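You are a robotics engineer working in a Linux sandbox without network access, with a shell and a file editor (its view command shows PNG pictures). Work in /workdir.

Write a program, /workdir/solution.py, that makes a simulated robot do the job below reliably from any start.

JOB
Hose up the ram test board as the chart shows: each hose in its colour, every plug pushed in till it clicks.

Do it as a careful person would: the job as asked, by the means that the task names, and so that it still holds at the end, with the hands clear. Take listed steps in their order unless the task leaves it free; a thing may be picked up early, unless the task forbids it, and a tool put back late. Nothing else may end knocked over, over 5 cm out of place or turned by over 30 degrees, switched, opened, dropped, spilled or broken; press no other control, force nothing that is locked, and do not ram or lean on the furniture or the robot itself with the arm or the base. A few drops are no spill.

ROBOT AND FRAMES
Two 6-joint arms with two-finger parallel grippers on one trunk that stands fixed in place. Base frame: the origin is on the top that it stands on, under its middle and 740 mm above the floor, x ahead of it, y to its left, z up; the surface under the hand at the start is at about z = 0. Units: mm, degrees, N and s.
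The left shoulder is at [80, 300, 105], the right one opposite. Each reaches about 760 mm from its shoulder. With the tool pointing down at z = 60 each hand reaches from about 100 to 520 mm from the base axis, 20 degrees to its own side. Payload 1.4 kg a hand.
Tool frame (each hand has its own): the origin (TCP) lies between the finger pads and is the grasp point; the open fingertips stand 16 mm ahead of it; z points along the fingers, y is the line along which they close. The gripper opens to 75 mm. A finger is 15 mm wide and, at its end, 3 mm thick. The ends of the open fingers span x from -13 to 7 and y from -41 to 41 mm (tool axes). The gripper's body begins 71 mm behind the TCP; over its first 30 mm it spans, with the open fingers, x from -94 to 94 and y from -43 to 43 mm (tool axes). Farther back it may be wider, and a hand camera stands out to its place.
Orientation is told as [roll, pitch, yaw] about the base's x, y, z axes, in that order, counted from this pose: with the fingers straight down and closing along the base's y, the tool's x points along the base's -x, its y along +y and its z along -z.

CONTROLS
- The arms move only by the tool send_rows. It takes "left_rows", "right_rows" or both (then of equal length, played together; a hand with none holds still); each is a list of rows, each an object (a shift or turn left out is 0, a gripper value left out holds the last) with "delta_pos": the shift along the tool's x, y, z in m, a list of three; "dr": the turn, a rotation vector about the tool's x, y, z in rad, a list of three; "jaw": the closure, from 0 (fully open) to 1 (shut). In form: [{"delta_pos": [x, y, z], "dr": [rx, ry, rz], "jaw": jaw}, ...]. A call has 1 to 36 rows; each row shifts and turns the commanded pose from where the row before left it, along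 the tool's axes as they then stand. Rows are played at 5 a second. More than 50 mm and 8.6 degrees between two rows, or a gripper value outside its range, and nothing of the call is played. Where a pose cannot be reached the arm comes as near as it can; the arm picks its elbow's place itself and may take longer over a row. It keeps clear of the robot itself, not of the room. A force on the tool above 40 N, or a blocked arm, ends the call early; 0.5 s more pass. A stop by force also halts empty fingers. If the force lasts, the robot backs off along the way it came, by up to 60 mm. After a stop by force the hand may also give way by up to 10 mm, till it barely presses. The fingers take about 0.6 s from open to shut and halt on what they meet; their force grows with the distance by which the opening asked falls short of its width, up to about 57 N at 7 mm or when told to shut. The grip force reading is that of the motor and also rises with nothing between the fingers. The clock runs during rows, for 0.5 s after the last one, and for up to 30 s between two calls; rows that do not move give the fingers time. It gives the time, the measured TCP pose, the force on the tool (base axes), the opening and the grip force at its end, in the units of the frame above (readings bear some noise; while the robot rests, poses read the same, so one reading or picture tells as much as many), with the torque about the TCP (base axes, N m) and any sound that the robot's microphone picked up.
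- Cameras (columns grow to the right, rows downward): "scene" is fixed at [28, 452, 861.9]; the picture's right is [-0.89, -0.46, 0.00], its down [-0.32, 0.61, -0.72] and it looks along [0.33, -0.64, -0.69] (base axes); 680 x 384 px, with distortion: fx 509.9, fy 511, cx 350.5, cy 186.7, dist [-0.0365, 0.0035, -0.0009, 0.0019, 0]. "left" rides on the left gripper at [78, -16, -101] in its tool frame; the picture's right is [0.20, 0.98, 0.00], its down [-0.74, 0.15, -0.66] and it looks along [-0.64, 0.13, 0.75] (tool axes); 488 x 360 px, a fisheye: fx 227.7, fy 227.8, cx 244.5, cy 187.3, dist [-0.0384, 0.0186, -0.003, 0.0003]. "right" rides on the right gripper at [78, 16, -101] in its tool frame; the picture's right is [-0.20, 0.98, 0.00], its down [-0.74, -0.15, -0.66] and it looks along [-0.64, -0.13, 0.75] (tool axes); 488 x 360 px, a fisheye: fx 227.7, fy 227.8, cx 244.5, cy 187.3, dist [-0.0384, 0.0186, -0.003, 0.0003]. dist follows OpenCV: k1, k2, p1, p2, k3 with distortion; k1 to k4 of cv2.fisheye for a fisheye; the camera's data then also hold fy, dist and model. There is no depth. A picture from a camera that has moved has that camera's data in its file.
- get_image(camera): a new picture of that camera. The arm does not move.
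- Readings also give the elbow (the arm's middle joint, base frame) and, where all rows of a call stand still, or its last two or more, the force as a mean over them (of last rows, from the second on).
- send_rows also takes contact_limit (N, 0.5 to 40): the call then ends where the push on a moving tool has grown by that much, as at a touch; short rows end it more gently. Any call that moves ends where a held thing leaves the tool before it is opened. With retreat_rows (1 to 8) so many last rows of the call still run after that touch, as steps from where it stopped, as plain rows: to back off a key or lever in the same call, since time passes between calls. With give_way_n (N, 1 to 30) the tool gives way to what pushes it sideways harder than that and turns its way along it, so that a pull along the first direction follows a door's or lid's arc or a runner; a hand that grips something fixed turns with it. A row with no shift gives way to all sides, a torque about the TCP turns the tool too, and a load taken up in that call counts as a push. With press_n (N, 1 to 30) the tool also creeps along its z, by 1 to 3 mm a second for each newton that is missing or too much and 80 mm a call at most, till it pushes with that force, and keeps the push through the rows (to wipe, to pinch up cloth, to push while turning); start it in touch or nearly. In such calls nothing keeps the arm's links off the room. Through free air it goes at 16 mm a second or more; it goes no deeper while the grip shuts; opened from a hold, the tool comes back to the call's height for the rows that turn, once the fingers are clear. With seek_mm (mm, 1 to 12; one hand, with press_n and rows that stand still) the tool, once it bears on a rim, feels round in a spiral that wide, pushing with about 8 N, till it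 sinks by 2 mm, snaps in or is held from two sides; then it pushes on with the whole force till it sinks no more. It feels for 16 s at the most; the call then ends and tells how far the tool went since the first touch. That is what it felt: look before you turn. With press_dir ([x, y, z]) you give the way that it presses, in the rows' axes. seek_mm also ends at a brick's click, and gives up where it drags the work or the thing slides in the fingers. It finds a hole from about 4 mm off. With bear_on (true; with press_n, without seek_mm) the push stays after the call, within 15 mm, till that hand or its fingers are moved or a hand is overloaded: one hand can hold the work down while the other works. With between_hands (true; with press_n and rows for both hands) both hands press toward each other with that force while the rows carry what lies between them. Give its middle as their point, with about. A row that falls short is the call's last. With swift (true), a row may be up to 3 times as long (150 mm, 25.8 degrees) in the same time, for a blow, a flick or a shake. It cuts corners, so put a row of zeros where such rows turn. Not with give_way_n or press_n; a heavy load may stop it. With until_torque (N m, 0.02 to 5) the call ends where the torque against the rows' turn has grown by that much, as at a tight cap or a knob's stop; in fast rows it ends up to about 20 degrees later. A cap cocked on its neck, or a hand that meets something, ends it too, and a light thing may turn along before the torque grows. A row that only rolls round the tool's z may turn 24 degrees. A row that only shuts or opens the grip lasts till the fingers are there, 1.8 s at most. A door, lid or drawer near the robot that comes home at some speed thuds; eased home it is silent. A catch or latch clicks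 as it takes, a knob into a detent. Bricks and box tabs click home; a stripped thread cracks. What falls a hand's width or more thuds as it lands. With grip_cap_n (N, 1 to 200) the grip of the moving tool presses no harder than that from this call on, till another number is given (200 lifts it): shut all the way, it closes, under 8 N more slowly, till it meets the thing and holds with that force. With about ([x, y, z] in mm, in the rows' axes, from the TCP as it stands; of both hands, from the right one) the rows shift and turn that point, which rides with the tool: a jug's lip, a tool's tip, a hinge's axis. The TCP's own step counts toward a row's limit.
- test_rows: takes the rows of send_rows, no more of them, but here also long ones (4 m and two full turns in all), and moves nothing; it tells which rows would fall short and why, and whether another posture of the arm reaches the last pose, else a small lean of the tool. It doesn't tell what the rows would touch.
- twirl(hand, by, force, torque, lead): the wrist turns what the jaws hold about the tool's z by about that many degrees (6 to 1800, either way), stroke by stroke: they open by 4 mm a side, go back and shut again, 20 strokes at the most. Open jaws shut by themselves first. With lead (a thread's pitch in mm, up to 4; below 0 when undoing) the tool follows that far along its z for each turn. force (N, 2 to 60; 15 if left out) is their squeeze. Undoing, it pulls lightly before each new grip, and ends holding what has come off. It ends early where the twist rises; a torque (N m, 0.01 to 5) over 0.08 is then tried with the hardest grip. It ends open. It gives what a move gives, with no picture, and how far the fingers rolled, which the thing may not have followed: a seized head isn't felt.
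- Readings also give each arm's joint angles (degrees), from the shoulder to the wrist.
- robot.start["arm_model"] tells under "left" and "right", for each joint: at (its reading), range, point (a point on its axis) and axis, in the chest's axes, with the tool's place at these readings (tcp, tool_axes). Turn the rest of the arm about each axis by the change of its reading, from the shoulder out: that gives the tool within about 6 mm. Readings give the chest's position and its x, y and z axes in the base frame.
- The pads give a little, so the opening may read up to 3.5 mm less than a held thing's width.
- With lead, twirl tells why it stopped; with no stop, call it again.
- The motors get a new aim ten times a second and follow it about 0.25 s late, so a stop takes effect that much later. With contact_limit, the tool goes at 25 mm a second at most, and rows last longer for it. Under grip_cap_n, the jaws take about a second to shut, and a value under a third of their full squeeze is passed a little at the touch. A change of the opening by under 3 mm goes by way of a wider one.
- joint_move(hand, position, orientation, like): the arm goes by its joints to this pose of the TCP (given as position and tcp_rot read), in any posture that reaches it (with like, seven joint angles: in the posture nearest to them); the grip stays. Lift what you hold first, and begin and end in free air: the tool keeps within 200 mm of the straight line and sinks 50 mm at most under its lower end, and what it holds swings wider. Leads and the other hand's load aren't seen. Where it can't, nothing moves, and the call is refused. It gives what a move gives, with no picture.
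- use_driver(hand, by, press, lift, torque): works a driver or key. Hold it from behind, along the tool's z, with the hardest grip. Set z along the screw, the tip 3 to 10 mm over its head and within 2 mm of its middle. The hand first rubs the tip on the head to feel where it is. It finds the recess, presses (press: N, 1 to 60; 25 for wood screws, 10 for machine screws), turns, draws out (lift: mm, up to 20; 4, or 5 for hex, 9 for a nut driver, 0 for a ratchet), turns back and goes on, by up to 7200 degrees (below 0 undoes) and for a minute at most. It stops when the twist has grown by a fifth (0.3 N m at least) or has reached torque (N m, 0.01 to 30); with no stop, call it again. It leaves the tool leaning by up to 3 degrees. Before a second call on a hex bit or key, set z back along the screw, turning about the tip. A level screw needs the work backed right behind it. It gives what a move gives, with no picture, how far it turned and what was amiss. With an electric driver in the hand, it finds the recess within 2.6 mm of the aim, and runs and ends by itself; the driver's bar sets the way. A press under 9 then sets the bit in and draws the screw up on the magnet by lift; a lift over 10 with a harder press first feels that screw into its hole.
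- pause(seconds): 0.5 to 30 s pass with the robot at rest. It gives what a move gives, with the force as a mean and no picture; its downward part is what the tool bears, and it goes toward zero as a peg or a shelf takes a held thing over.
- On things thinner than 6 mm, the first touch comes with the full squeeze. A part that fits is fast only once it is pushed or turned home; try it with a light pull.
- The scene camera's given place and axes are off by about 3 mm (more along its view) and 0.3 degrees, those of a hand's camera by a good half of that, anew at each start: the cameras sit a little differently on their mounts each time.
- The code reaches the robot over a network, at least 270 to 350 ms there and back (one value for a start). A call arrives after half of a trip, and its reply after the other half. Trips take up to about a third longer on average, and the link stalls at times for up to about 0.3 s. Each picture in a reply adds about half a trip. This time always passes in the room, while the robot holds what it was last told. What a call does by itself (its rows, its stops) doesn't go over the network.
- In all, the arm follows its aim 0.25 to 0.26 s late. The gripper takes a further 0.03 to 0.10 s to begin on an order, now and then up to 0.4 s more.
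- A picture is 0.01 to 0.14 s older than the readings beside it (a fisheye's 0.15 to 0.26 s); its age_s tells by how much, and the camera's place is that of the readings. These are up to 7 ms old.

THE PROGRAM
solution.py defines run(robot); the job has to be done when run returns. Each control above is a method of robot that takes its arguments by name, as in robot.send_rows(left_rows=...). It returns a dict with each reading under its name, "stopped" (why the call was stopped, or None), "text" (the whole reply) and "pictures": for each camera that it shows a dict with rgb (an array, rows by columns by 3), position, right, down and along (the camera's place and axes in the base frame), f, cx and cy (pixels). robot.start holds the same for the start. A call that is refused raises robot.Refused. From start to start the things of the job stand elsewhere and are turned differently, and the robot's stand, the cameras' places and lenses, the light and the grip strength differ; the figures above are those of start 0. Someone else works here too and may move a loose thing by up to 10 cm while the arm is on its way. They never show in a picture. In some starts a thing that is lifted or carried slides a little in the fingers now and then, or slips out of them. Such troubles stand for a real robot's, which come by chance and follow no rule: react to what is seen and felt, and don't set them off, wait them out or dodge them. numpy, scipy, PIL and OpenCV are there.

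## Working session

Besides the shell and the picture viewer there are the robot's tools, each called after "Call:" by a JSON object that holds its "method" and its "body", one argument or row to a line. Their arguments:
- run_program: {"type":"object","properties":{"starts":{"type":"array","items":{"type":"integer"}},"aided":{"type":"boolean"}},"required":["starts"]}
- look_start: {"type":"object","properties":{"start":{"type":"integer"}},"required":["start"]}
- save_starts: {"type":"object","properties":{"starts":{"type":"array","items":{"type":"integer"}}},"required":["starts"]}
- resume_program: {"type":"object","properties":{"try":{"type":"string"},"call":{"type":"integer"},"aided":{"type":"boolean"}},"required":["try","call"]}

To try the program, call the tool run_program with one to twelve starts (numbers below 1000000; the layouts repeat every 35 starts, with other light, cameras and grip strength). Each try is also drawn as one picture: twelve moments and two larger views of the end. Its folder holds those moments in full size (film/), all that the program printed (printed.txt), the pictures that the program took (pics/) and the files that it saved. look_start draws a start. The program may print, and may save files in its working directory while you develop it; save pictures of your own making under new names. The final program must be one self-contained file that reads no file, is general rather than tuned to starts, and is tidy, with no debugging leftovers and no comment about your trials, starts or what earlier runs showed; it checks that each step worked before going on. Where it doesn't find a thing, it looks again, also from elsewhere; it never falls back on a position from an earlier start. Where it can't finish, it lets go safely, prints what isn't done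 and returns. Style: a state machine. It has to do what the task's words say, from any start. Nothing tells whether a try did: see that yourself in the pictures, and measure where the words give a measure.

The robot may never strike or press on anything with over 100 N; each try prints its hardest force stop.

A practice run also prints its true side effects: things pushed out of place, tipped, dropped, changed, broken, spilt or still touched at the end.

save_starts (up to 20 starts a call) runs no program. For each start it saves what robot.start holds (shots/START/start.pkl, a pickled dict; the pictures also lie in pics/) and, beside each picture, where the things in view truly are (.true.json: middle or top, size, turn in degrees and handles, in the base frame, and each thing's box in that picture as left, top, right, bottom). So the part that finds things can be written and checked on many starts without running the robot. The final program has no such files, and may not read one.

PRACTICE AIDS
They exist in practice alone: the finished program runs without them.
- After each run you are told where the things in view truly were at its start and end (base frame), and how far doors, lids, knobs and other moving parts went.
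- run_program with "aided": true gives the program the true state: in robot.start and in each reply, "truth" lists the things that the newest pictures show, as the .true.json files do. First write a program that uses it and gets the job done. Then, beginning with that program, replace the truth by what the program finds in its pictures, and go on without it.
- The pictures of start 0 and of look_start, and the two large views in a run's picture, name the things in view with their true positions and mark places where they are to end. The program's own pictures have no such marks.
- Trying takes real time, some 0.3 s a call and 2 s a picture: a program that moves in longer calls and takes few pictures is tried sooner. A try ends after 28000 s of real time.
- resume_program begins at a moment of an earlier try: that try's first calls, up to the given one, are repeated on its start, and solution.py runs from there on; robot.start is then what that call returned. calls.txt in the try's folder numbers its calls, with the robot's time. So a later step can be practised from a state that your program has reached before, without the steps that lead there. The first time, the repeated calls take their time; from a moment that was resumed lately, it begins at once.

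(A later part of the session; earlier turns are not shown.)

```bash
cd /workdir; cat lib/40_rig.py
```

```text
# ---------------------------------------------------------------- moving the arms

SHAKE = np.outer([1, -1, 0.7, -0.7, 0.45, -0.45, 0.2, 0], [0.7, 0.8, 0.8, 1.0, 1.0, 1.2])
REST = np.array([-35.0, -30.0, 125.0, 45.0, 90.0, 0.0])
LEVERS = np.array([1, 1, 0.8, 0.6, 0.5, 0.4])
HOSE_GRIP, PLUG_GRIP, MORE_THAN_PLUG = 2.0, 10.0, 17.8


class Setback(Exception):
    """A step could not be planned, or did not do what it should."""


def effort(hand, a, b):
    """How many rows at full speed it takes from the joint angles a to b, if these are near each other."""
    distance, angle = gap(forward(hand, a), forward(hand, b))
    return np.maximum(np.maximum(distance / 42, angle / 7.5), np.abs(b - a).max(-1) / 11)


def timed(knots, pace=1.0, ramp=2):
    """Each hand's joint angles, row by row, along its knots; the speed rises and falls smoothly over ramp rows."""
    knots = {hand: np.concatenate([np.linspace(a, b, 8, endpoint=False) for a, b in zip(k, k[1:])] + [k[-1:]])
             for hand, k in knots.items()}
    ends = np.cumsum(np.r_[0, np.max([effort(hand, k[:-1], k[1:]) for hand, k in knots.items()], 0) + 1e-6])
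    count = int(np.ceil(max(ends[-1] + ramp, min(ends[-1] / pace + ramp, 36), 2 * ramp)))
    t = np.arange(count) + 0.5
    s = np.cumsum(np.sin(np.pi / 2 * np.minimum(np.minimum(t, count - t) / ramp, 1)) ** 2)
    return {hand: np.array([np.interp(s / s[-1], ends / ends[-1], joint) for joint in k.T]).T for hand, k in knots.items()}


class Arm:
    """One arm, addressed in true joint angles and poses: the survey's errors are taken off each command."""

    def __init__(self, rig, hand):
        self.rig, self.hand = rig, hand
        self.aim = self.joints()
        self.doubt = 25.0
        self.grip, self.sure = None, True
        self.resting = False
        self.barred = np.full((1, 6), 999.0)

    def reading(self, name):
        return self.rig.state[f'{self.hand}_{name}']

    def joints(self):
        return np.delete(self.reading('joint angles'), 2)

    def true(self, q):
        return q + self.rig.survey.error(self.hand, q)

    def goal(self):
        """The true joint angles that the arm is told to hold."""
        return self.true(self.aim)

    def tool(self):
        return forward(self.hand, self.true(self.joints()))

    def rows(self, path):
        """The rows that lead through these true joint angles, and the commanded angles after each."""
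        aims = path - self.rig.survey.error(self.hand, path - self.rig.survey.error(self.hand, path))
        poses = forward(self.hand, np.vstack([self.aim, aims]))
        return [{'delta_pos': (D[:3, 3] / 1000).tolist(), 'dr': np.radians(rotvec(D[:3, :3])).tolist()}
                for D in inv(poses[:-1]) @ poses[1:]], aims

    def move(self, *poses, pace=1.0, ramp=2, shake=0.0, **options):
        """A straight move through the poses; a dying shake at its end works the joints through their friction."""
        poses = [forward(self.hand, self.goal()), *poses]
        knots = inverse(self.hand, np.array([poses[0]] + [between(a, b, t) for a, b in zip(poses, poses[1:])
                                                          for t in (1 / 3, 2 / 3, 1)]))
        if slack(knots[1:]).min() < min(-1, slack(knots[0]) - 1):
            raise Setback('a pose is out of reach')
        path = timed({self.hand: knots}, pace, ramp)[self.hand]
        self.rig.play({self.hand: np.vstack([path, path[-1] + shake * SHAKE]) if shake else path}, **options)

    def settle(self, tool, **options):
        """Goes to a pose as exactly as the joints allow; returns by how much the command has to lie off it."""
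        bias = np.zeros(3)
        for attempt in range(3):
            self.move(shifted(tool, bias), pace=0.5, shake=0.7 if attempt else 1.0, **options)
            miss = tool[:3, 3] - self.tool()[:3, 3]
            if norm(miss) < 1.3 or attempt == 2:
                break
            bias += 0.7 * miss
        return bias

    def jaws(self, opening):
        """Opens the fingers so wide, or shuts them; returns the opening that they come to."""
        if opening:
            self.grip = None
        self.rig.play({self.hand: np.tile(self.goal(), (3, 1))}, opening=opening)
        return self.reading('opening')

    def press(self, direction, force, radius):
        """Feels for the hole under the held plug and pushes it in; tells whether it clicked."""
        reply = self.rig.take(self.rig.robot.send_rows(
            **{f'{self.hand}_rows': [{}] * 3}, press_n=force, seek_mm=radius,
            press_dir=(direction @ forward(self.hand, self.goal())[:3, :3]).tolist()))
        self.aim = self.joints()
        return 'snap' in str(reply.get('heard'))


class Rig:
    """The robot's two arms and their cameras, with the means to plan their moves."""

    def __init__(self, robot):
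        self.robot, self.state = robot, robot.start
        FOOT.update(DRAWN_FOOT)
        self.arms = {hand: Arm(self, hand) for hand in SIDE}
        self.survey = Survey({hand: inv(forward(hand, arm.joints())) @ Picture(robot.start['pictures'][hand]).T
                              for hand, arm in self.arms.items()})
        self.room = Room(self.survey)
        self.woods = {hand: [] for hand in SIDE}
        self.dangling = self.drift = self.anchor = None

    def take(self, reply):
        self.state = reply
        return reply

    def check_grips(self):
        for hand, arm in self.arms.items():
            if arm.grip is not None and arm.reading('opening') < HOSE_GRIP:
                arm.grip = None
                raise Setback(f'the plug has slipped from the {hand} hand')
            if arm.grip is not None and arm.reading('opening') < PLUG_GRIP and arm.sure:
                arm.grip, arm.sure = backed(arm.grip, 25), False
                raise Setback(f'the plug has slid through the {hand} hand')

    def play(self, paths, opening=None, **options):
        """Plays paths of true joint angles together."""
        plans = {hand: self.arms[hand].rows(path) for hand, path in paths.items()}
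        if opening is not None:
            for rows, _ in plans.values():
                rows[0]['jaw'] = float(1 - opening / OPENING)
        for i in range(0, min(map(len, paths.values())), 36):
            reply = self.take(self.robot.send_rows(
                **{f'{hand}_rows': rows[i:i + 36] for hand, (rows, _) in plans.items()}, **options))
            barred = [hand for hand in paths if any(key.startswith(f'{hand} hand out of reach') for key in reply)]
            stopped = reply['stopped'] or barred
            for hand, (_, aims) in plans.items():
                arm = self.arms[hand]
                arm.aim, arm.resting = arm.joints() if stopped else aims[i:i + 36][-1], False
                if hand in barred:
                    arm.barred = np.vstack([arm.barred, arm.goal()])
            self.check_grips()
            if stopped:
                raise Setback('a move was cut short')

    def pause(self, seconds):
        self.take(self.robot.pause(seconds=seconds))
        self.check_grips()

    def look(self, hand, reach=12):
        """A new picture from a hand, with the best estimate of its true pose."""
        picture = Picture(self.robot.get_image(camera=hand)['pictures'][hand])
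        read = shifted(picture.T @ inv(self.survey.mounts[hand]), FOOT[hand] - DRAWN_FOOT[hand])
        picture.hand, picture.q = hand, inverse(hand, read)
        picture.ports = self.survey.learn(hand, picture.q, picture, self.room.free, reach)
        self.woods[hand] += [wood for wood in [wood_colour(picture.rgb)] if wood is not None]
        picture.shares = shares(picture.rgb * (WOOD / np.median(self.woods[hand] or [WOOD], 0)))
        picture.arms = [arm_balls(h, arm.true(arm.joints()), arm.reading('opening'))[:2] for h, arm in self.arms.items()]
        return picture

    def crowding(self, joints, extra=0.0, opening=None, reaching=False, alone=False):
        """How tight these stacks of joint angles are, by hand: 0 is roomy, and at 1 something touches.

        A hand that is reaching may touch the hanging hose; one that is alone minds neither that nor the other arm."""
        worst, shapes, ends = 0.0, {}, []
        for hand, arm in self.arms.items():
            width = opening if hand in joints and opening and arm.grip is None else arm.reading('opening')
            shapes[hand] = arm_balls(hand, joints.get(hand, arm.goal()), width)
            if arm.grip is not None:
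                ends.append(shapes[hand][3] @ arm.grip)
        for hand, q in joints.items():
            (centres, radii, room, _), (others, other_radii, _, _) = shapes[hand], shapes[OTHER[hand]]
            room = room + extra + self.arms[hand].doubt
            moving, size = centres[..., :-2, :], radii[:-2]
            own = ball_distance(centres[..., :HAND, :], centres[..., HAND + NEAR_LINKS + 1:, :], radii[HAND + NEAR_LINKS + 1:])
            tight = [1 - (self.room.hard(moving) - size) / room[:-2], (55 + extra / 2 - own + radii[:HAND]) / 23,
                     0.9 - norm((q[..., None, :] - self.arms[hand].barred) * LEVERS) / 25]
            if not alone:
                tight.append(1 - (ball_distance(moving, others, other_radii) - size - 8) / (room[:-2] + 10))
            pushed = np.maximum(8 + extra - self.room.soft(moving) + size, 0).sum(-1)
            yielding = (0.62 + extra / 40) * pushed / (pushed + 20 + 2 * extra)
            worst = reduce(np.maximum, [t.max(-1) for t in tight] + [(10 - slack(q)) / 8, yielding], worst)
        if alone:
            return worst
        if self.anchor:
            ends.append(pose(np.eye(3), self.survey.port(self.anchor) - PIN_LENGTH * UP))
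        if len(ends) == 2:
            return np.maximum(worst, (norm(along(ends[0], 77) - along(ends[1], 77)) - 200) / 60)
        if ends and not self.anchor and any(self.arms[hand].grip is not None for hand in joints):
            worst = np.maximum(worst, np.minimum((ends[0][..., 2, 0] + 0.2) / 0.45, 0.95))  # or the hose falls over the hand
        if ends and self.dangling:
            hose = hanging(ends[0], self.drift)[1]
            (mine, my_radii, _, _), (others, other_radii, _, _) = shapes[self.dangling], shapes[OTHER[self.dangling]]
            distances = [] if reaching else [ball_distance(hose, others, other_radii)]
            if self.dangling in joints:
                distances += [self.room.hard(hose), self.room.soft(hose),
                              ball_distance(hose, mine[..., FINGERS:, :], my_radii[FINGERS:]) + 20]
            worst = reduce(np.maximum, [np.minimum(0.8 - d.min(-1) / 50, 0.98) for d in distances], worst)
        return worst

    def choose(self, poses, cost, limit=0.7, **options):
        """The index of the cheapest candidate with room. Poses go by hand, candidate and the steps of a candidate."""
        joints = {hand: inverse(hand, T if T.ndim == 4 else T[:, None]) for hand, T in poses.items()}
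        order = np.flatnonzero(np.min([slack(q).min(1) for q in joints.values()], 0) > 10 - 8 * limit)
        order, best, lowest = order[np.argsort(cost[order])], None, np.inf
        for i in range(0, len(order), 60):
            part = order[i:i + 60]
            if cost[part[0]] >= lowest:
                break
            tight = self.crowding({hand: q[part] for hand, q in joints.items()}, **options).max(1)
            total = np.where(tight < limit, cost[part] + 10 * tight ** 2, np.inf)
            if total.min() < lowest:
                best, lowest = part[total.argmin()], total.min()
        return best, lowest

    def route(self, goals):
        """Waypoints from the present joint angles to the goals: the best way through a lazily checked random roadmap."""
        hands = list(goals)
        ends = np.array([[self.arms[h].goal() for h in hands], [goals[h] for h in hands]])

        def tight(nodes, extra=15.0):
            return self.crowding({h: nodes[:, i] for i, h in enumerate(hands)}, extra)

        def line(i, j):
            return np.linspace(nodes[i], nodes[j], int(lengths[i, j] / 2) + 3)

        escapes = [[inverse(h, shifted(backed(T, back), rise * UP)) for h, T in zip(hands, map(forward, hands, end))]
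                   for end in ends for rise, back in ((50, 0), (110, 0), (0, 70), (70, 70), (150, 70))]
        noise = RANDOM.normal([0, -8, -5, 0, 0, 0], [15, 15, 20, 25, 20, 20], (500, len(hands), 6))
        nodes = np.concatenate([escapes, ends[0] + spread(-0.1, 1.1, 500)[:, None, None] * (ends[1] - ends[0])
                                + noise * spread(0.2, 1.3, 500)[:, None, None]])
        nodes = np.concatenate([ends, nodes[np.argsort(np.maximum(tight(nodes), 0.4), kind='stable')[:45]]])
        lengths = norm(((nodes[:, None] - nodes) * LEVERS).reshape(len(nodes), len(nodes), -1))
        costs, checked = lengths + 25, set()
        while True:
            before = dijkstra(costs, indices=1, return_predecessors=True)[1]
            way = [0]
            while way[-1] != 1:
                way.append(before[way[-1]])
            fresh = [edge for edge in zip(way, way[1:]) if edge not in checked]
            if not fresh:
                break
            for i, j in fresh:
                costs[i, j] = costs[j, i] = costs[i, j] + 500 * (tight(line(i, j)) ** 6).sum()
                checked |= {(i, j), (j, i)}
        if max(tight(line(i, j), 0).max() for i, j in zip(way, way[1:])) > max(1, tight(ends, 0).max() + 0.2):
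            raise Setback('there is no free way for the arm')
        return [dict(zip(hands, nodes[i])) for i in way]

    def travel(self, goals, shake=0.0, opening=None):
        """Takes the arms to true joint angles, round whatever is in the way, and gently if they hold a hose."""
        way = self.route(goals)
        loaded = any(self.arms[hand].grip is not None for hand in goals)
        legs = [timed({hand: np.array([a[hand], b[hand]]) for hand in goals}, *((0.7, 9) if loaded else (1.0, 2)))
                for a, b in zip(way, way[1:])]
        if shake:
            legs.append({hand: q + shake * SHAKE for hand, q in goals.items()})
        while legs:
            paths = legs.pop(0)
            while legs and sum(len(p[hand]) for hand in list(goals)[:1] for p in (paths, legs[0])) <= 36:
                paths = {hand: np.vstack([paths[hand], more]) for hand, more in legs.pop(0).items()}
            self.play(paths, opening)

    def rest(self, hand):
        """Folds an arm out of the other one's way."""
        if not self.arms[hand].resting:
            joints = REST + spread(-1, 1, 3000).reshape(-1, 6) * [50, 35, 35, 35, 0, 0]
            best, _ = self.choose({hand: forward(hand, joints)}, norm(joints - REST) / 25, limit=1.0, extra=15.0)
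            if best is None:
                raise Setback('there is no place to rest')
            self.travel({hand: joints[best]})
            self.arms[hand].resting = True

    def viewpoints(self, hand, targets, near, far, count=4000):
        """Random tool poses within reach that show one of the targets, and their cameras' poses."""
        R = facing(spread(-150, 150, count), spread(-30, 75, count), spread(-40, 40, count))
        sight = (R @ unit(spread([-0.45, -0.35, 1], [-0.1, 0.35, 1], count))[..., None])[..., 0]
        eyes = RANDOM.choice(np.atleast_2d(targets), count) - sight * spread(near, far, count)[:, None]
        tools = pose(R, eyes - R @ self.survey.mount(hand)[:3, 3])
        tools = tools[slack(inverse(hand, tools)) > 8]
        return tools, tools @ self.survey.mount(hand)

    def shows(self, hand, cameras, points):
        """Which of the points lie in each camera's picture, clear of its hand."""
        d = unit(apply(inv(cameras), points))
        in_tool = d @ self.survey.mount(hand)[:3, :3].T
        return (d[..., 2] > 0.56) & (d[..., 1] > -0.95 * d[..., 2]) & (-in_tool[..., 0] < 0.6 * in_tool[..., 2])

    def detour(self, hand, tools):
        """A cost for the way from here to each of these poses."""
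        return norm((inverse(hand, tools) - self.arms[hand].goal()) * LEVERS) / 100

    def view(self, hand, tools, cost, reach=12, shake=0.0):
        """A picture from the best of these tool poses."""
        best, _ = self.choose({hand: tools}, cost + self.detour(hand, tools), limit=0.5, extra=8.0)
        if best is None:
            raise Setback('there is no place to look from')
        self.travel({hand: inverse(hand, tools[best])}, shake)
        return self.look(hand, reach)
```

```bash
cd /workdir; sed -n 1,260p lib/70_job.py
```

```text
# ---------------------------------------------------------------- the job

# The chart: each hose's colour and the ports for the left and the right hand, in an order that keeps the hands' way free.
HOSES = [('black', 'OUT', 'P'), ('orange', 'B1', 'NOSE1'), ('blue', 'A1', 'TAIL1'), ('blue', 'A2', 'TAIL2'),
         ('orange', 'B2', 'NOSE2')]
USUAL_HEADING = {'left': -35.0, 'right': 65.0}
SEAT_HEADINGS = {'left': np.arange(-125.0, 21.0, 5.0), 'right': np.arange(15.0, 121.0, 5.0)}
HIGH_OVER_PORT, SAG_UNDER_PUSH = 95.0, 3.5
# Tries at a port: how far ahead of it, the plug's pitch and roll, and how wide to feel round.
TRIES = [(0, 0, 0, 6), (0, 3, 0, 7), (4, 2, 3, 8), (-4, 2, -3, 8), (0, -4, 0, 10), (0, 6, 0, 10)]
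DIRECTIONS = sphere(300)
PATIENCE = 25


def sharpness(cameras, points):
    """For level things at these points, how many pixels of each camera go to a millimetre at the least."""
    d = cameras[..., None, :3, 3] - points
    return 228 * d[..., 2] / dot(d, d)


class Job:
    """A state machine: each state is a method that returns the next one, or raises a Setback."""

    def __init__(self, robot):
        self.rig = Rig(robot)
        self.arms, self.survey, self.room = self.rig.arms, self.rig.survey, self.rig.room
        self.hoses, self.leads, self.setbacks = list(HOSES), [], 0
        self.cells = self.unseen = self.chosen = None
        self.uncalibrated, self.slant_costs = list(SIDE), None

    def run(self):
        state = self.decide
        while state:
            try:
                state = state()
            except (Setback, self.rig.robot.Refused) as trouble:
                print(f'{state.__name__}: {trouble}')
                self.setbacks += 1
                state = None if state == self.finish else self.decide if self.setbacks < PATIENCE else self.finish
        for colour, *ports in self.hoses:
            print(f'Not done: the {colour} hose from {ports[0]} to {ports[1]}')

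    @property
    def colour(self):
        return self.hoses[0][0]

    def port_for(self, hand):
        """The port that this hand's plug is to go into."""
        ports = dict(zip(SIDE, self.hoses[0][1:]))
        return ports[OTHER[hand] if ports[hand] == self.rig.anchor else hand]

    def holders(self):
        return [hand for hand, arm in self.arms.items() if arm.grip is not None]

    def decide(self):
        """Chooses the next state from where the two plugs of the hose in work are."""
        held, anchor = self.holders(), self.rig.anchor
        self.rig.dangling, self.rig.drift = held[0] if len(held) == 1 and not anchor else None, None
        if self.cells is None:
            return self.find_board
        if self.uncalibrated:
            return self.calibrate
        if not self.hoses:
            return self.finish
        if self.slant_costs is None:
            return self.plan
        if not held:
            return self.search
        if self.rig.dangling:
            return self.show
        if not all(map(self.holds_well, held)):
            return self.lay_down if anchor else self.let_go
        return self.plug_second if anchor else self.plug_first

    # ------------------------------------------------ getting to know the board and the arms

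    def find_board(self):
        rig = self.rig
        for hand in SIDE:
            rig.rest(hand)
        for hand, y in (('left', -30), ('right', -200), ('left', -120), ('right', -60), ('right', -290), ('left', 90)):
            rig.rest(OTHER[hand])
            area = level_grid([340, y, PORT_HEIGHT], 120, 140, 20).reshape(-1, 3)
            tools, cameras = rig.viewpoints(hand, [340, y, PORT_HEIGHT], 260, 400)
            cover = rig.shows(hand, cameras, area) * np.clip(5 * sharpness(cameras, area) - 1.4, 0, 1)
            if rig.view(hand, tools, -20 * cover.mean(1), reach=300).ports:
                self.room.board_found()
                x, y = self.survey.board()[:2, 3]
                self.cells = self.room.resting(level_grid([(x + 230) / 2, y, 0], (x + 370) / 2, 420, 28).reshape(-1, 3))
                self.unseen = self.likely()
                self.uncalibrated = [hand, OTHER[hand]]
                return self.decide
        raise Setback('the board is not in sight')

    def calibrate(self):
        """Looks at the ports from many postures, to learn where an arm truly is."""
        rig, hand, seen, counted = self.rig, self.uncalibrated[0], [], 0
        rig.rest(OTHER[hand])
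        while counted < 8 and len(seen) < 14:
            ports = apply(self.survey.board(), PORT_POINTS)
            tools, cameras = rig.viewpoints(hand, ports, 170, 330)
            shown = (rig.shows(hand, cameras, ports) & (sharpness(cameras, ports) > 0.5)).sum(1)
            novelty = np.min([norm(inverse(hand, tools) - q) for q in seen] + [np.full(len(tools), 100)], 0)
            picture = rig.view(hand, tools, -np.minimum(shown, 8) - novelty / 15, 60 if counted < 2 else 16, shake=0.7)
            seen.append(picture.q)
            counted += picture.ports > 0
            self.arms[hand].doubt = [25, 15, 8, 4, 0][min(counted, 4)]
        if counted < 4:
            raise Setback(f'the {hand} camera does not find the ports')
        self.uncalibrated.remove(hand)
        return self.decide

    def plan(self):
        """Works out for each hand how well each slant of grip would suit its next port."""
        self.slant_costs = {hand: np.array([self.best_seat(hand, grip_at(slant))[1] + abs(slant - 57) / 5 for slant in SLANTS])
                            for hand in SIDE}
        return self.decide

    def reaches(self, hand):
        return np.isfinite(self.slant_costs[hand]).any()

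    def suiting(self, hand):
        """For each slant, by how much it is worse than the best."""
        return self.slant_costs[hand] - self.slant_costs[hand].min() if self.reaches(hand) else np.abs(SLANTS - 57) / 5

    def holds_well(self, hand):
        arm = self.arms[hand]
        if not self.reaches(hand):
            return not self.rig.anchor and arm.sure and 45 < slant_of(arm.grip) < 75
        return arm.sure and 47 < slant_of(arm.grip) < 66 and self.best_seat(hand, arm.grip)[0] is not None

    # ------------------------------------------------ finding and picking up a plug

    def likely(self):
        """How likely a loose plug that can be taken is in each cell of the table."""
        x, y, _ = apply(inv(self.survey.board()), self.cells).T
        clear = reduce(np.minimum, [norm((self.cells - FOOT[hand])[:, :2]) - 70 for hand in SIDE],
                       self.room.to_chart(self.cells) - 20) > 0
        if self.rig.anchor:
            return 1.0 * clear * (norm(self.cells - self.survey.port(self.rig.anchor)) < 300)
        return clear * np.where(np.abs(y) > 150, 1, 0.25) * np.interp(self.cells[:, 0], [0, 100, 380, 600], [0.3, 1, 1, 0.3])

    def look_around(self):
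        """Takes the picture that shows most of what is unseen, and notes the plugs in it."""
        rig, options = self.rig, []
        for hand in SIDE:
            tools, cameras = rig.viewpoints(hand, self.cells[self.unseen > 0.3 * self.unseen.max()], 220, 380)
            cover = rig.shows(hand, cameras, self.cells) & (sharpness(cameras, self.cells) > 0.52)
            cost = 4 * self.arms[hand].resting - cover @ self.unseen / 4
            options.append((rig.choose({hand: tools}, cost, limit=0.5, extra=8.0)[1], hand, tools, cost))
        _, hand, tools, cost = min(options, key=lambda option: option[0])
        rig.rest(OTHER[hand])
        picture = rig.view(hand, tools, cost)
        seen = (sharpness(picture.T, self.cells) > 0.48) & ~hidden(picture, self.cells, self.room)
        self.unseen *= np.where(seen, 0.1, 0.93)
        self.note(picture)

    def note(self, picture):
        """Adds the plugs that a picture shows to the leads."""
        anchor, middle = self.rig.anchor, self.cells.mean(0)
        points = self.room.resting(level_grid(middle, *(self.cells.max(0) - middle)[:2] + 30, 2.5).reshape(-1, 3))
        points = points[sharpness(picture.T, points) > 0.35] + 20 * bool(anchor) * UP
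        points = points[(self.room.to_chart(points) > 20) & (self.room.hard(points + 10 * UP) > 9)]
        axes = DIRECTIONS[(DIRECTIONS[:, 2] > 0) & (DIRECTIONS[:, 2] < 0.9)][::2] if anchor else toward(np.arange(0, 360, 15))
        on_table = self.room.hard(points * [1, 1, 0] + 17.5 * UP) > 12
        searches = [(colour, on_table, 0.55, 0) for colour in {hose[0] for hose in self.hoses[:1 if anchor else None]}]
        if self.setbacks:  # the hose may have fallen on the board, many of whose parts look like a black plug
            searches.append((self.colour, ~on_table, 0.76 if self.colour == 'black' else 0.58, 3))
        for colour, area, least, cost in searches:
            for score, plug in find_plugs([picture], colour, points[area], axes, 6, level=not anchor):
                if score > least and not hidden(picture, along(plug, np.array([[10], [30], [55]])), self.room).any():
                    self.leads.append((colour, plug, cost + 12 * max(0.85 - score, 0) + 6 * clutter(picture, plug)))

    def forget(self, plug):
        self.leads = [lead for lead in self.leads if norm(along(lead[1], BITE) - along(plug, BITE)) > 18]

    def belongs(self, plug):
        """Whether a plug can be the free one of the hose in work."""
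        if self.rig.dangling:
            return self.room.hard(along(plug, SLEEVE_MIDDLE)) > 12 and norm(plug[:3, 3] - self.held()[:3, 3]) > 60
        if not self.rig.anchor:
            return True
        way = self.survey.port(self.rig.anchor) + 80 * UP - along(plug, PLUG_LENGTH)
        return 40 < norm(way) < HOSE_LENGTH and dot(unit(way), plug[:3, 2]) > 0.35

    def grasp(self, hand, plug):
        """The best approach to a lying or standing plug, and its cost."""
        others = np.r_[70:125:8, -120:-55:8]
        costs = np.r_[np.minimum(self.suiting(hand), 14), 12 + np.abs(np.abs(others) - 90) / 20]
        headings, slants, cost = (a.flatten() for a in np.broadcast_arrays(HEADINGS[:, None], np.r_[SLANTS, others], costs))
        steps = approaches(plug, headings, slants, *((9.5, 18.0) if plug[2, 2] < 0.35 else (7.0, 0.0)))
        cost += 8 * np.abs(steps[:, 2, 2, 1]) + 20 * np.maximum(steps[:, 2, 2, 2] + 0.3, 0)
        sunk = max((self.room.resting(along(plug, BITE)) - along(plug, BITE))[2], 0)
        raised = shifted(steps, np.outer([0, 0, 3], UP) + sunk * UP)
        best, cost = self.rig.choose({hand: raised}, cost, limit=0.8, opening=30.0, alone=True)
        return None if best is None else steps[best], cost

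    def search(self):
        """Looks over the table till a plug of the wanted colour shows that a hand can take."""
        hands = [hand for hand in SIDE if self.reaches(hand) or not self.rig.anchor]
        options = [(cost + self.grasp(hand, plug)[1], hand, plug) for colour, plug, cost in self.leads
                   if colour == self.colour and self.belongs(plug) for hand in hands]
        cost, *self.chosen = min(options, key=lambda option: option[0], default=[np.inf])
        left_to_see = self.unseen.sum() / self.likely().sum()
        if cost < np.interp(left_to_see, [0.1, 0.15, 0.6], [99, 9, 4.5]):
            return self.pick
        if left_to_see < 0.1:
            self.leads, self.unseen = [], self.likely()
            raise Setback(f'no {self.colour} plug is to be seen within reach')
        self.look_around()
        return self.search

    def inspect(self, hand, guess, radius):
        """The pose of a plug within that radius of the guess, from the first two views that agree on it, and those views."""
        rig, pictures, centre = self.rig, [], along(guess, SLEEVE_MIDDLE)
        other = self.arms[OTHER[hand]]
        balls = arm_balls(other.hand, other.goal(), other.reading('opening'))[:2]
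        steps = np.arange(-radius, radius + 1, 2.6 + radius / 100)
        points = centre + np.stack(np.meshgrid(steps, steps, steps[np.abs(steps) < 90]), -1).reshape(-1, 3)
        points = points[(points[:, 2] > 0) & (norm(points - centre) < radius)]
        wanted = np.vstack([along(guess, np.array([[-15], [85]] * 5)), centre + 0.55 * radius * sphere(14)])
        for _ in range(4):
            tools, cameras = rig.viewpoints(hand, centre, 160, 185 + 0.8 * radius, 8000)
            eyes = cameras[:, :3, 3]
            d = unit(eyes - centre)
            backdrop = centre - d * (centre[2] / np.maximum(d[:, 2:], 0.2))
            cost = 12 * np.maximum(np.abs(d @ guess[:3, 2]) - 0.5, 0) + 12 * np.maximum(0.45 - d[:, 2], 0)
            cost += 8 * self.room.cuts(backdrop, eyes, balls) + 3 * (self.room.hard(backdrop + 30 * UP) < 25)
            cost += 1.2 * (~rig.shows(hand, cameras, wanted)).sum(1)
            cost += sum(25 * np.maximum(d @ unit(p.T[:3, 3] - centre) - 0.72, 0) for p in pictures) / max(len(pictures), 1)
            picture, found = rig.view(hand, tools, cost, shake=0.7), []
            for pair in ([p, picture] for p in pictures if unit(p.T[:3, 3] - centre) @ unit(picture.T[:3, 3] - centre) < 0.94):
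                found += [(norm(along(plug, SLEEVE_MIDDLE) - centre) / radius / 5 - score, plug, pair) for score, plug
                          in find_plugs(pair, self.colour, points, DIRECTIONS[DIRECTIONS @ guess[:3, 2] > 0.65], 3)
                          if score > 0.58 and self.belongs(plug)]
            if found:
                return min(found, key=lambda item: item[0])[1:]
            pictures.append(picture)
        raise Setback(f'the {self.colour} plug is not where it was expected')

    def take(self, hand, plug, pictures, steps, opening):
        """Goes over a plug, makes sure that it is still there, and shuts the fingers on it."""
        rig, arm = self.rig, self.arms[hand]
        rig.travel({hand: inverse(hand, steps[0])}, shake=0.7, opening=45.0)
        near, sleeve = rig.look(hand), along(plug, SLEEVE_MIDDLE)
        exact = refine([*pictures, near, near], self.colour, plug)
        if abs(exact[2, 2]) < 0.2 and abs((self.room.resting(sleeve) - sleeve)[2]) < 7:
            flat = plug_pose(self.room.resting(along(exact, SLEEVE_MIDDLE)), unit(exact[:3, 2] * [1, 1, 0]))
            exact = refine([near], self.colour, flat, level=True)
        if score_of([near], self.colour, exact) < 0.5:
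            raise Setback(f'the {self.colour} plug has moved')
        R = turn(np.degrees(np.cross(plug[:3, 2], exact[:3, 2])))
        hover, close, there = pose(R, along(exact, BITE) - R @ along(plug, BITE)) @ steps
        bias = arm.settle(close, opening=opening)
        arm.move(shifted(there, bias), pace=0.15, shake=0.3)
        grip = squeezed(inv(arm.tool()) @ exact)
        if not PLUG_GRIP < arm.jaws(0) < MORE_THAN_PLUG:
            arm.jaws(opening)
```

```bash
cd /workdir; sed -n 261,500p lib/70_job.py; cat lib/90_main.py; cat exp/e7.py
```

```text
            arm.move(close, hover, pace=0.5)
            raise Setback('the fingers did not shut on the plug alone')
        arm.grip, arm.sure = grip, True

    def pick(self):
        rig, (hand, guess) = self.rig, self.chosen
        arm = self.arms[hand]
        rig.rest(OTHER[hand])
        self.forget(guess)
        near = norm(self.cells - guess[:3, 3]) < (150 if rig.anchor else 100)
        self.unseen = np.maximum(self.unseen, near * self.likely())
        plug, pictures = self.inspect(hand, guess, 45)
        steps, _ = self.grasp(hand, plug)
        if steps is None:
            raise Setback('the plug cannot be reached')
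        self.take(hand, plug, pictures, steps, 27.0)
        self.unseen = np.maximum(self.unseen, self.likely() * (norm(self.cells - along(plug, 150)) < 260))
        arm.move(*steps[1::-1], pace=0.4)
        if not rig.anchor:
            self.hoist(hand, plug)
        return self.decide

    def high_poses(self, hand, count):
        """Random tool poses in which a hose would hang free from this hand, with the poses of its plug.

        Once it is known how the hose hangs, they keep the hand's tilt, and some are its present pose."""
        now = forward(hand, self.arms[hand].goal())
        tools = pose(facing(spread(-150, 150, count), spread(-20, 85, count), spread(-100, 100, count)),
                     spread([50, -560, 200], [480, 420, 400], count))
        if self.rig.drift is not None:
            tools[:, :3, :3] = about(2, spread(-120, 120, count)) @ now[:3, :3]
            tools[:count // 500] = now
        tools = tools[slack(inverse(hand, tools)) > 7]
        plugs = tools @ self.arms[hand].grip
        return tools[plugs[:, 2, 0] < 0.05], plugs[plugs[:, 2, 0] < 0.05]

    def hoist(self, hand, plug):
        """Lifts a hose over where it lies, so that its far end is dragged along its own line."""
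        rig = self.rig
        tools, plugs = self.high_poses(hand, 60000)
        tips = hanging(plugs)[0]
        cost = norm(tips - along(plug, 130) - 30 * UP) / 30 + 2 * rig.detour(hand, tools)
        rig.dangling = hand
        best, _ = rig.choose({hand: tools}, cost)
        rig.dangling = None
        if best is not None:
            rig.travel({hand: inverse(hand, tools[best])})

    # ------------------------------------------------ getting both plugs into the hands

    def twist_cost(self, holder, plugs, headings):
        near, far = (self.survey.port(self.port_for(hand)) for hand in (holder, OTHER[holder]))
        finals = USUAL_HEADING[holder], USUAL_HEADING[OTHER[holder]]
        return self.holds_well(holder) * (twist(plugs, headings, finals, heading(far - near)) / 110) ** 2

    def meeting(self, holder, grip, tilt):
        """Joint angles for the holder and for the other hand, which is at the hanging plug with this grip."""
        rig, other = self.rig, OTHER[holder]
        tools, plugs = self.high_poses(holder, 80000)
        tips = hanging(plugs, rig.drift)[0]
        high = np.flatnonzero((tips[:, 2] > 40) & (tips[:, 2] < 170))
        if not len(high):
            raise Setback('the hose does not hang as it should')
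        some = RANDOM.choice(high, 40000)
        tools, plugs, tips, headings = tools[some], plugs[some], tips[some], spread(-180, 180, len(some))
        tilts = spread([-tilt, -tilt, 0], [tilt, tilt, 0], len(some))
        others = holding(pose(Rot.from_rotvec(tilts, degrees=True).as_matrix(), tips), headings, grip)
        detour = rig.detour(holder, tools)
        cost = (self.twist_cost(holder, plugs, headings) + detour + 2 * (detour > 0.01) + norm(tilts) / 15
                + 3 * (self.room.hard(tips * [1, 1, 0] + 60 * UP) < 55) + self.setbacks * spread(0, 0.3, len(some))
                + np.maximum(22 - slack(inverse(other, others)), 0) / 4 + ((norm(tips - FOOT[other]) - 300) / 120) ** 2
                + np.maximum(15 - slack(inverse(holder, tools)), 0) / 4 + np.maximum(140 - tools[:, 0, 3], 0) / 30)
        best, _ = rig.choose({holder: np.stack([tools, tools], 1), other: np.stack([backed(others, HOVER), others], 1)},
                             cost, extra=12.0, opening=45.0, reaching=True)
        if best is None:
            raise Setback('there is no place where the hands can meet')
        return {holder: inverse(holder, tools[best]), other: inverse(other, others[best])}

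    def present(self):
        """Brings the hanging plug to where the free hand can take it; returns that hand and the slant for it."""
        rig, holder = self.rig, self.rig.dangling
        taker = OTHER[holder]
        slant = SLANTS[self.suiting(taker).argmin()]
        goal = self.meeting(holder, grip_at(slant), 0)[holder]
        if np.abs(goal - self.arms[holder].goal()).max() > 0.1:
            rig.rest(taker)
            rig.travel({holder: goal})
            rig.pause(4 if rig.drift is None else 8)
        return taker, slant

    def held(self):
        """The pose of the plug that the hose hangs from."""
        arm = self.arms[self.rig.dangling]
        return arm.tool() @ arm.grip

    def show(self):
        """One hand lets the hose hang, and the other one looks from afar how it hangs."""
        taker, _ = self.present()
        usual = hanging(self.held())[0]
        plug, _ = self.inspect(taker, pose(np.eye(3), usual), 180)
        self.rig.drift = (plug[:3, 3] - usual) @ about(2, heading(leaning(self.held())))
        return self.hand_over

    def hand_over(self):
        """The free hand takes the hanging plug."""
        rig = self.rig
        taker, slant = self.present()
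        plug, pictures = self.inspect(taker, pose(np.eye(3), hanging(self.held(), rig.drift)[0]), 50)
        steps = approaches(plug, HEADINGS, slant, 7.0)
        cost = self.twist_cost(rig.dangling, self.held(), heading(steps[:, 2, :3, 2]))
        best, _ = rig.choose({taker: steps}, cost, limit=0.85, opening=45.0, reaching=True)
        if best is None:
            raise Setback('the hanging plug cannot be reached')
        self.take(taker, plug, pictures, steps[best], 40.0)
        return self.decide

    def let_go(self):
        """A hand whose grip does not suit the ports lets its plug hang from the other hand."""
        hand = min(SIDE, key=self.holds_well)
        arm = self.arms[hand]
        self.rig.travel(self.meeting(OTHER[hand], arm.grip, 45))
        arm.jaws(45)
        arm.move(backed(arm.tool(), HOVER), pace=0.5)
        return self.decide

    # ------------------------------------------------ plugging in

    def seats(self, hand, grip):
        """For each heading the tool's poses high over its port, half way down, with the plug home, and drawn back."""
        tip = self.survey.port(self.port_for(hand)) - PIN_LENGTH * UP
        home = pose(about(2, SEAT_HEADINGS[hand]) @ about(1, SAG_UNDER_PUSH), tip) @ inv(grip)
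        return np.stack([shifted(home, HIGH_OVER_PORT * UP), shifted(home, 45 * UP), home, backed(home, HOVER)], 1)

    def best_seat(self, hand, grip):
        seats = self.seats(hand, grip)
        cost = np.abs(SEAT_HEADINGS[hand] - USUAL_HEADING[hand]) / 120
        best, cost = self.rig.choose({hand: seats}, cost, opening=20.0, alone=True)
        return None if best is None else seats[best], cost

    def push_in(self, hand, home):
        """Brings the plug down into its port till it clicks, lets go and draws the hand back."""
        arm, port = self.arms[hand], self.port_for(hand)
        arm.move(shifted(home, 25 * UP), pace=0.6)
        for ahead, pitch, roll, radius in TRIES:
            over = nudged(home @ arm.grip, [roll, pitch, 0, ahead, 0, PIN_LENGTH + 8]) @ inv(arm.grip)
            arm.settle(over)
            if arm.press(-UP, 15, radius):
                break
            self.rig.check_grips()
            arm.move(shifted(arm.tool(), (PIN_LENGTH + 10) * UP), pace=0.3)
        else:
            arm.move(shifted(home, HIGH_OVER_PORT * UP), pace=0.6)
            arm.sure = False
            raise Setback(f'the plug does not go into {port}')
        if self.rig.anchor:
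            self.room.links.append(self.hoses.pop(0)[1:])
            self.setbacks = 0
        self.rig.anchor, self.slant_costs = None if self.rig.anchor else port, None
        self.room.occupy(port)
        arm.jaws(26)
        arm.move(backed(arm.tool(), HOVER), pace=0.5)

    def plug_first(self):
        """Both hands carry the hose over the board, and the right one plugs in."""
        rig, left, count = self.rig, self.arms['left'], 3000
        seats = self.seats('right', self.arms['right'].grip)
        tight = rig.crowding({'right': inverse('right', seats)}, alone=True).max(1)
        port = self.survey.port(self.port_for('left'))
        places = port + (HIGH_OVER_PORT - PIN_LENGTH) * UP + spread([-90, -40, -20], [30, 90, 60], count) * spread(0, 1, count)[:, None]
        headings, rights = spread(-130, 40, count), RANDOM.choice(np.flatnonzero(tight < tight.min() + 0.25), count)
        waits = holding(pose(np.eye(3), places), headings, left.grip)
        cost = (np.abs(SEAT_HEADINGS['right'][rights] - USUAL_HEADING['right']) + np.abs(headings - USUAL_HEADING['left'])) / 90
        best, _ = rig.choose({'left': np.stack([waits] * 4, 1), 'right': seats[rights]},
                             cost + norm(places - port) / 60, limit=0.85)
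        if best is None:
            raise Setback('the port cannot be reached')
        rig.travel({'left': inverse('left', waits[best]), 'right': inverse('right', seats[rights[best], 0])})
        self.push_in('right', seats[rights[best], 2])
        return self.decide

    def plug_second(self):
        rig, (hand,) = self.rig, self.holders()
        rig.rest(OTHER[hand])
        seat, _ = self.best_seat(hand, self.arms[hand].grip)
        rig.travel({hand: inverse(hand, seat[0])})
        self.push_in(hand, seat[2])
        return self.decide

    def lay_down(self):
        """Stands the free plug on the table, where a hand that reaches its port can take it anew."""
        rig, (hand,), count = self.rig, self.holders(), 3000
        arm, anchor = self.arms[hand], self.survey.port(rig.anchor)
        rig.rest(OTHER[hand])
        takers = [taker for taker in SIDE if self.reaches(taker)] or [hand]
        spots = []
        for bearing in np.arange(0, 360, 12):
            tip = anchor * [1, 1, 0] - 215 * toward(bearing) + 3 * UP
            plug = pose(about(2, bearing) @ about(1, 35), tip)
            if self.room.hard(tip + 40 * UP) > 35 and self.room.soft(arch(anchor, tip)[:15] * [1, 1, 0.8]).min() > 10:
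                tilts = Rot.from_rotvec(spread([-25, -30, 0], [25, 30, 0], count), degrees=True)
                tools = holding(plug @ pose(tilts.as_matrix(), np.zeros(3)), spread(-180, 180, count), arm.grip)
                best, cost = rig.choose({hand: np.stack([shifted(tools, 70 * UP), shifted(tools, 4 * UP)], 1)},
                                        np.degrees(tilts.magnitude()) / 12)
                if best is not None:
                    spots.append((cost + min(self.grasp(taker, plug)[1] for taker in takers), tools[best], plug))
        if not spots:
            raise Setback('there is no place to put the plug down')
        _, tool, plug = min(spots, key=lambda spot: spot[0])
        rig.travel({hand: inverse(hand, shifted(tool, 70 * UP))})
        arm.move(tool, pace=0.4)
        arm.jaws(40)
        self.leads.append((self.colour, plug, 0.0))
        self.unseen = np.maximum(self.unseen, self.likely())
        arm.move(backed(tool, HOVER), pace=0.4)
        return self.decide

    def finish(self):
        """Lowers and lets go of whatever is still held, and takes both hands away from the work."""
        for hand in self.holders():
            arm = self.arms[hand]
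            lower = shifted(arm.tool(), -np.outer(np.arange(0, 300, 10), UP))
            clear = self.rig.crowding({hand: inverse(hand, lower)}, reaching=True) < 0.8
            arm.move(lower[max(np.argmin(np.r_[clear, False]) - 1, 0)], pace=0.5)
            arm.jaws(45)
        for hand in SIDE:
            self.rig.rest(hand)


def run(robot):
    Job(robot).run()

STIFF = np.array([80, 80, 80, 10, 10, 10.0])
def give(arm, tool):
    q = inverse(arm.hand, tool)
    torques = jacobian(lambda v: (forward(arm.hand, v) @ arm.grip)[:3, 3], q, 0.01)[1].T @ -UP * 0.18 / np.pi
    return torques * (np.degrees(1 / STIFF) + np.r_[0.1, arm.rig.survey.x[Survey.SAG], 0.8])
def bear(arm, tool, offsets, forces, shake=None):
    path = inverse(arm.hand, shifted(tool, np.asarray(offsets, float))) + np.outer(forces, give(arm, tool))
    arm.rig.play({arm.hand: path if shake is None else path + shake})
def tipstate(job, hand, hd, truth=False):
    arm = job.arms[hand]; port = job.survey.port(job.port_for(hand)); P = arm.tool() @ arm.grip; R = about(2, hd)
    s = f"{(P[:3, 3] - port) @ R} lean {np.degrees(P[:3, 2] @ R)[:2]} F {np.array(arm.reading('force')) @ R} op {arm.reading('opening')} {SPY.last.get('heard') or ''}"
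    if truth:
        SPY.get_image(camera=hand); t = min(plugs(), key=lambda t: norm(along(P, 21) - t['centre'])); s += f" truth {t['centre']} tilt {t['tilt']}"
    return s
def push_in(self, hand, home):
    arm, port = self.arms[hand], self.port_for(hand)
    plug = home @ arm.grip; hd = heading(home[:3, 2]); top = pose(about(2, heading(plug[:3, 0])), self.survey.port(port)) @ inv(arm.grip)
    log('PORT', port, hand, 'hd', round(hd), 'give', give(arm, top) * 10, self.survey.port(port))
    arm.move(shifted(top, 20 * UP), pace=0.6)
    for trial in range(4):
        bias = arm.settle(shifted(top, 7 * UP)); base = shifted(top, bias)
        log('  hover ', tipstate(self, hand, hd, True))
        bear(arm, base, np.outer([5, 3, 1, -1, -2, -2, -2, -2], UP), [0, 0, 0, 0, .7, 1.4, 2, 2])
        log('  touch ', tipstate(self, hand, hd, True))
        k = np.arange(36); radius = np.minimum((k + 1) * 3, 9 * (1 - k / 36))
        bear(arm, base, toward(k * 60.0) * radius[:, None] - 2 * UP, np.full(36, 2.0))
        log('  spiral', tipstate(self, hand, hd, True))
        snap = False
        for lo, hi in ((2, 6), (6, 10), (10, 14), (14, 18)):
            k = np.arange(12); bear(arm, base, toward(k * 72.0) * 3 * (1 - k[:, None] / 11) - 6 * UP, np.minimum(lo + k + 1, hi))
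            snap = 'snap' in str(SPY.last.get('heard'))
            log(f'  push {hi:2d}', tipstate(self, hand, hd, snap or hi == 18))
            if snap: break
        bear(arm, base, np.outer([-6] * 10, UP), np.linspace(hi, 0, 10))
        log('  unload', tipstate(self, hand, hd))
        if snap: break
        arm.move(shifted(base, 15 * UP), pace=0.3)
    else: raise TimeoutError
    if self.rig.anchor:
        self.room.links.append(self.hoses.pop(0)[1:]); self.setbacks = 0
    self.rig.anchor, self.slant_costs = None if self.rig.anchor else port, None
    self.room.occupy(port)
    arm.jaws(26)
    arm.move(backed(arm.tool(), HOVER), pace=0.5)
    SPY.get_image(camera=hand); log('  seated', brief(plugs('black')))
    if not self.rig.anchor: raise TimeoutError
Job.push_in = push_in
def run(robot): main(robot, 600)
```

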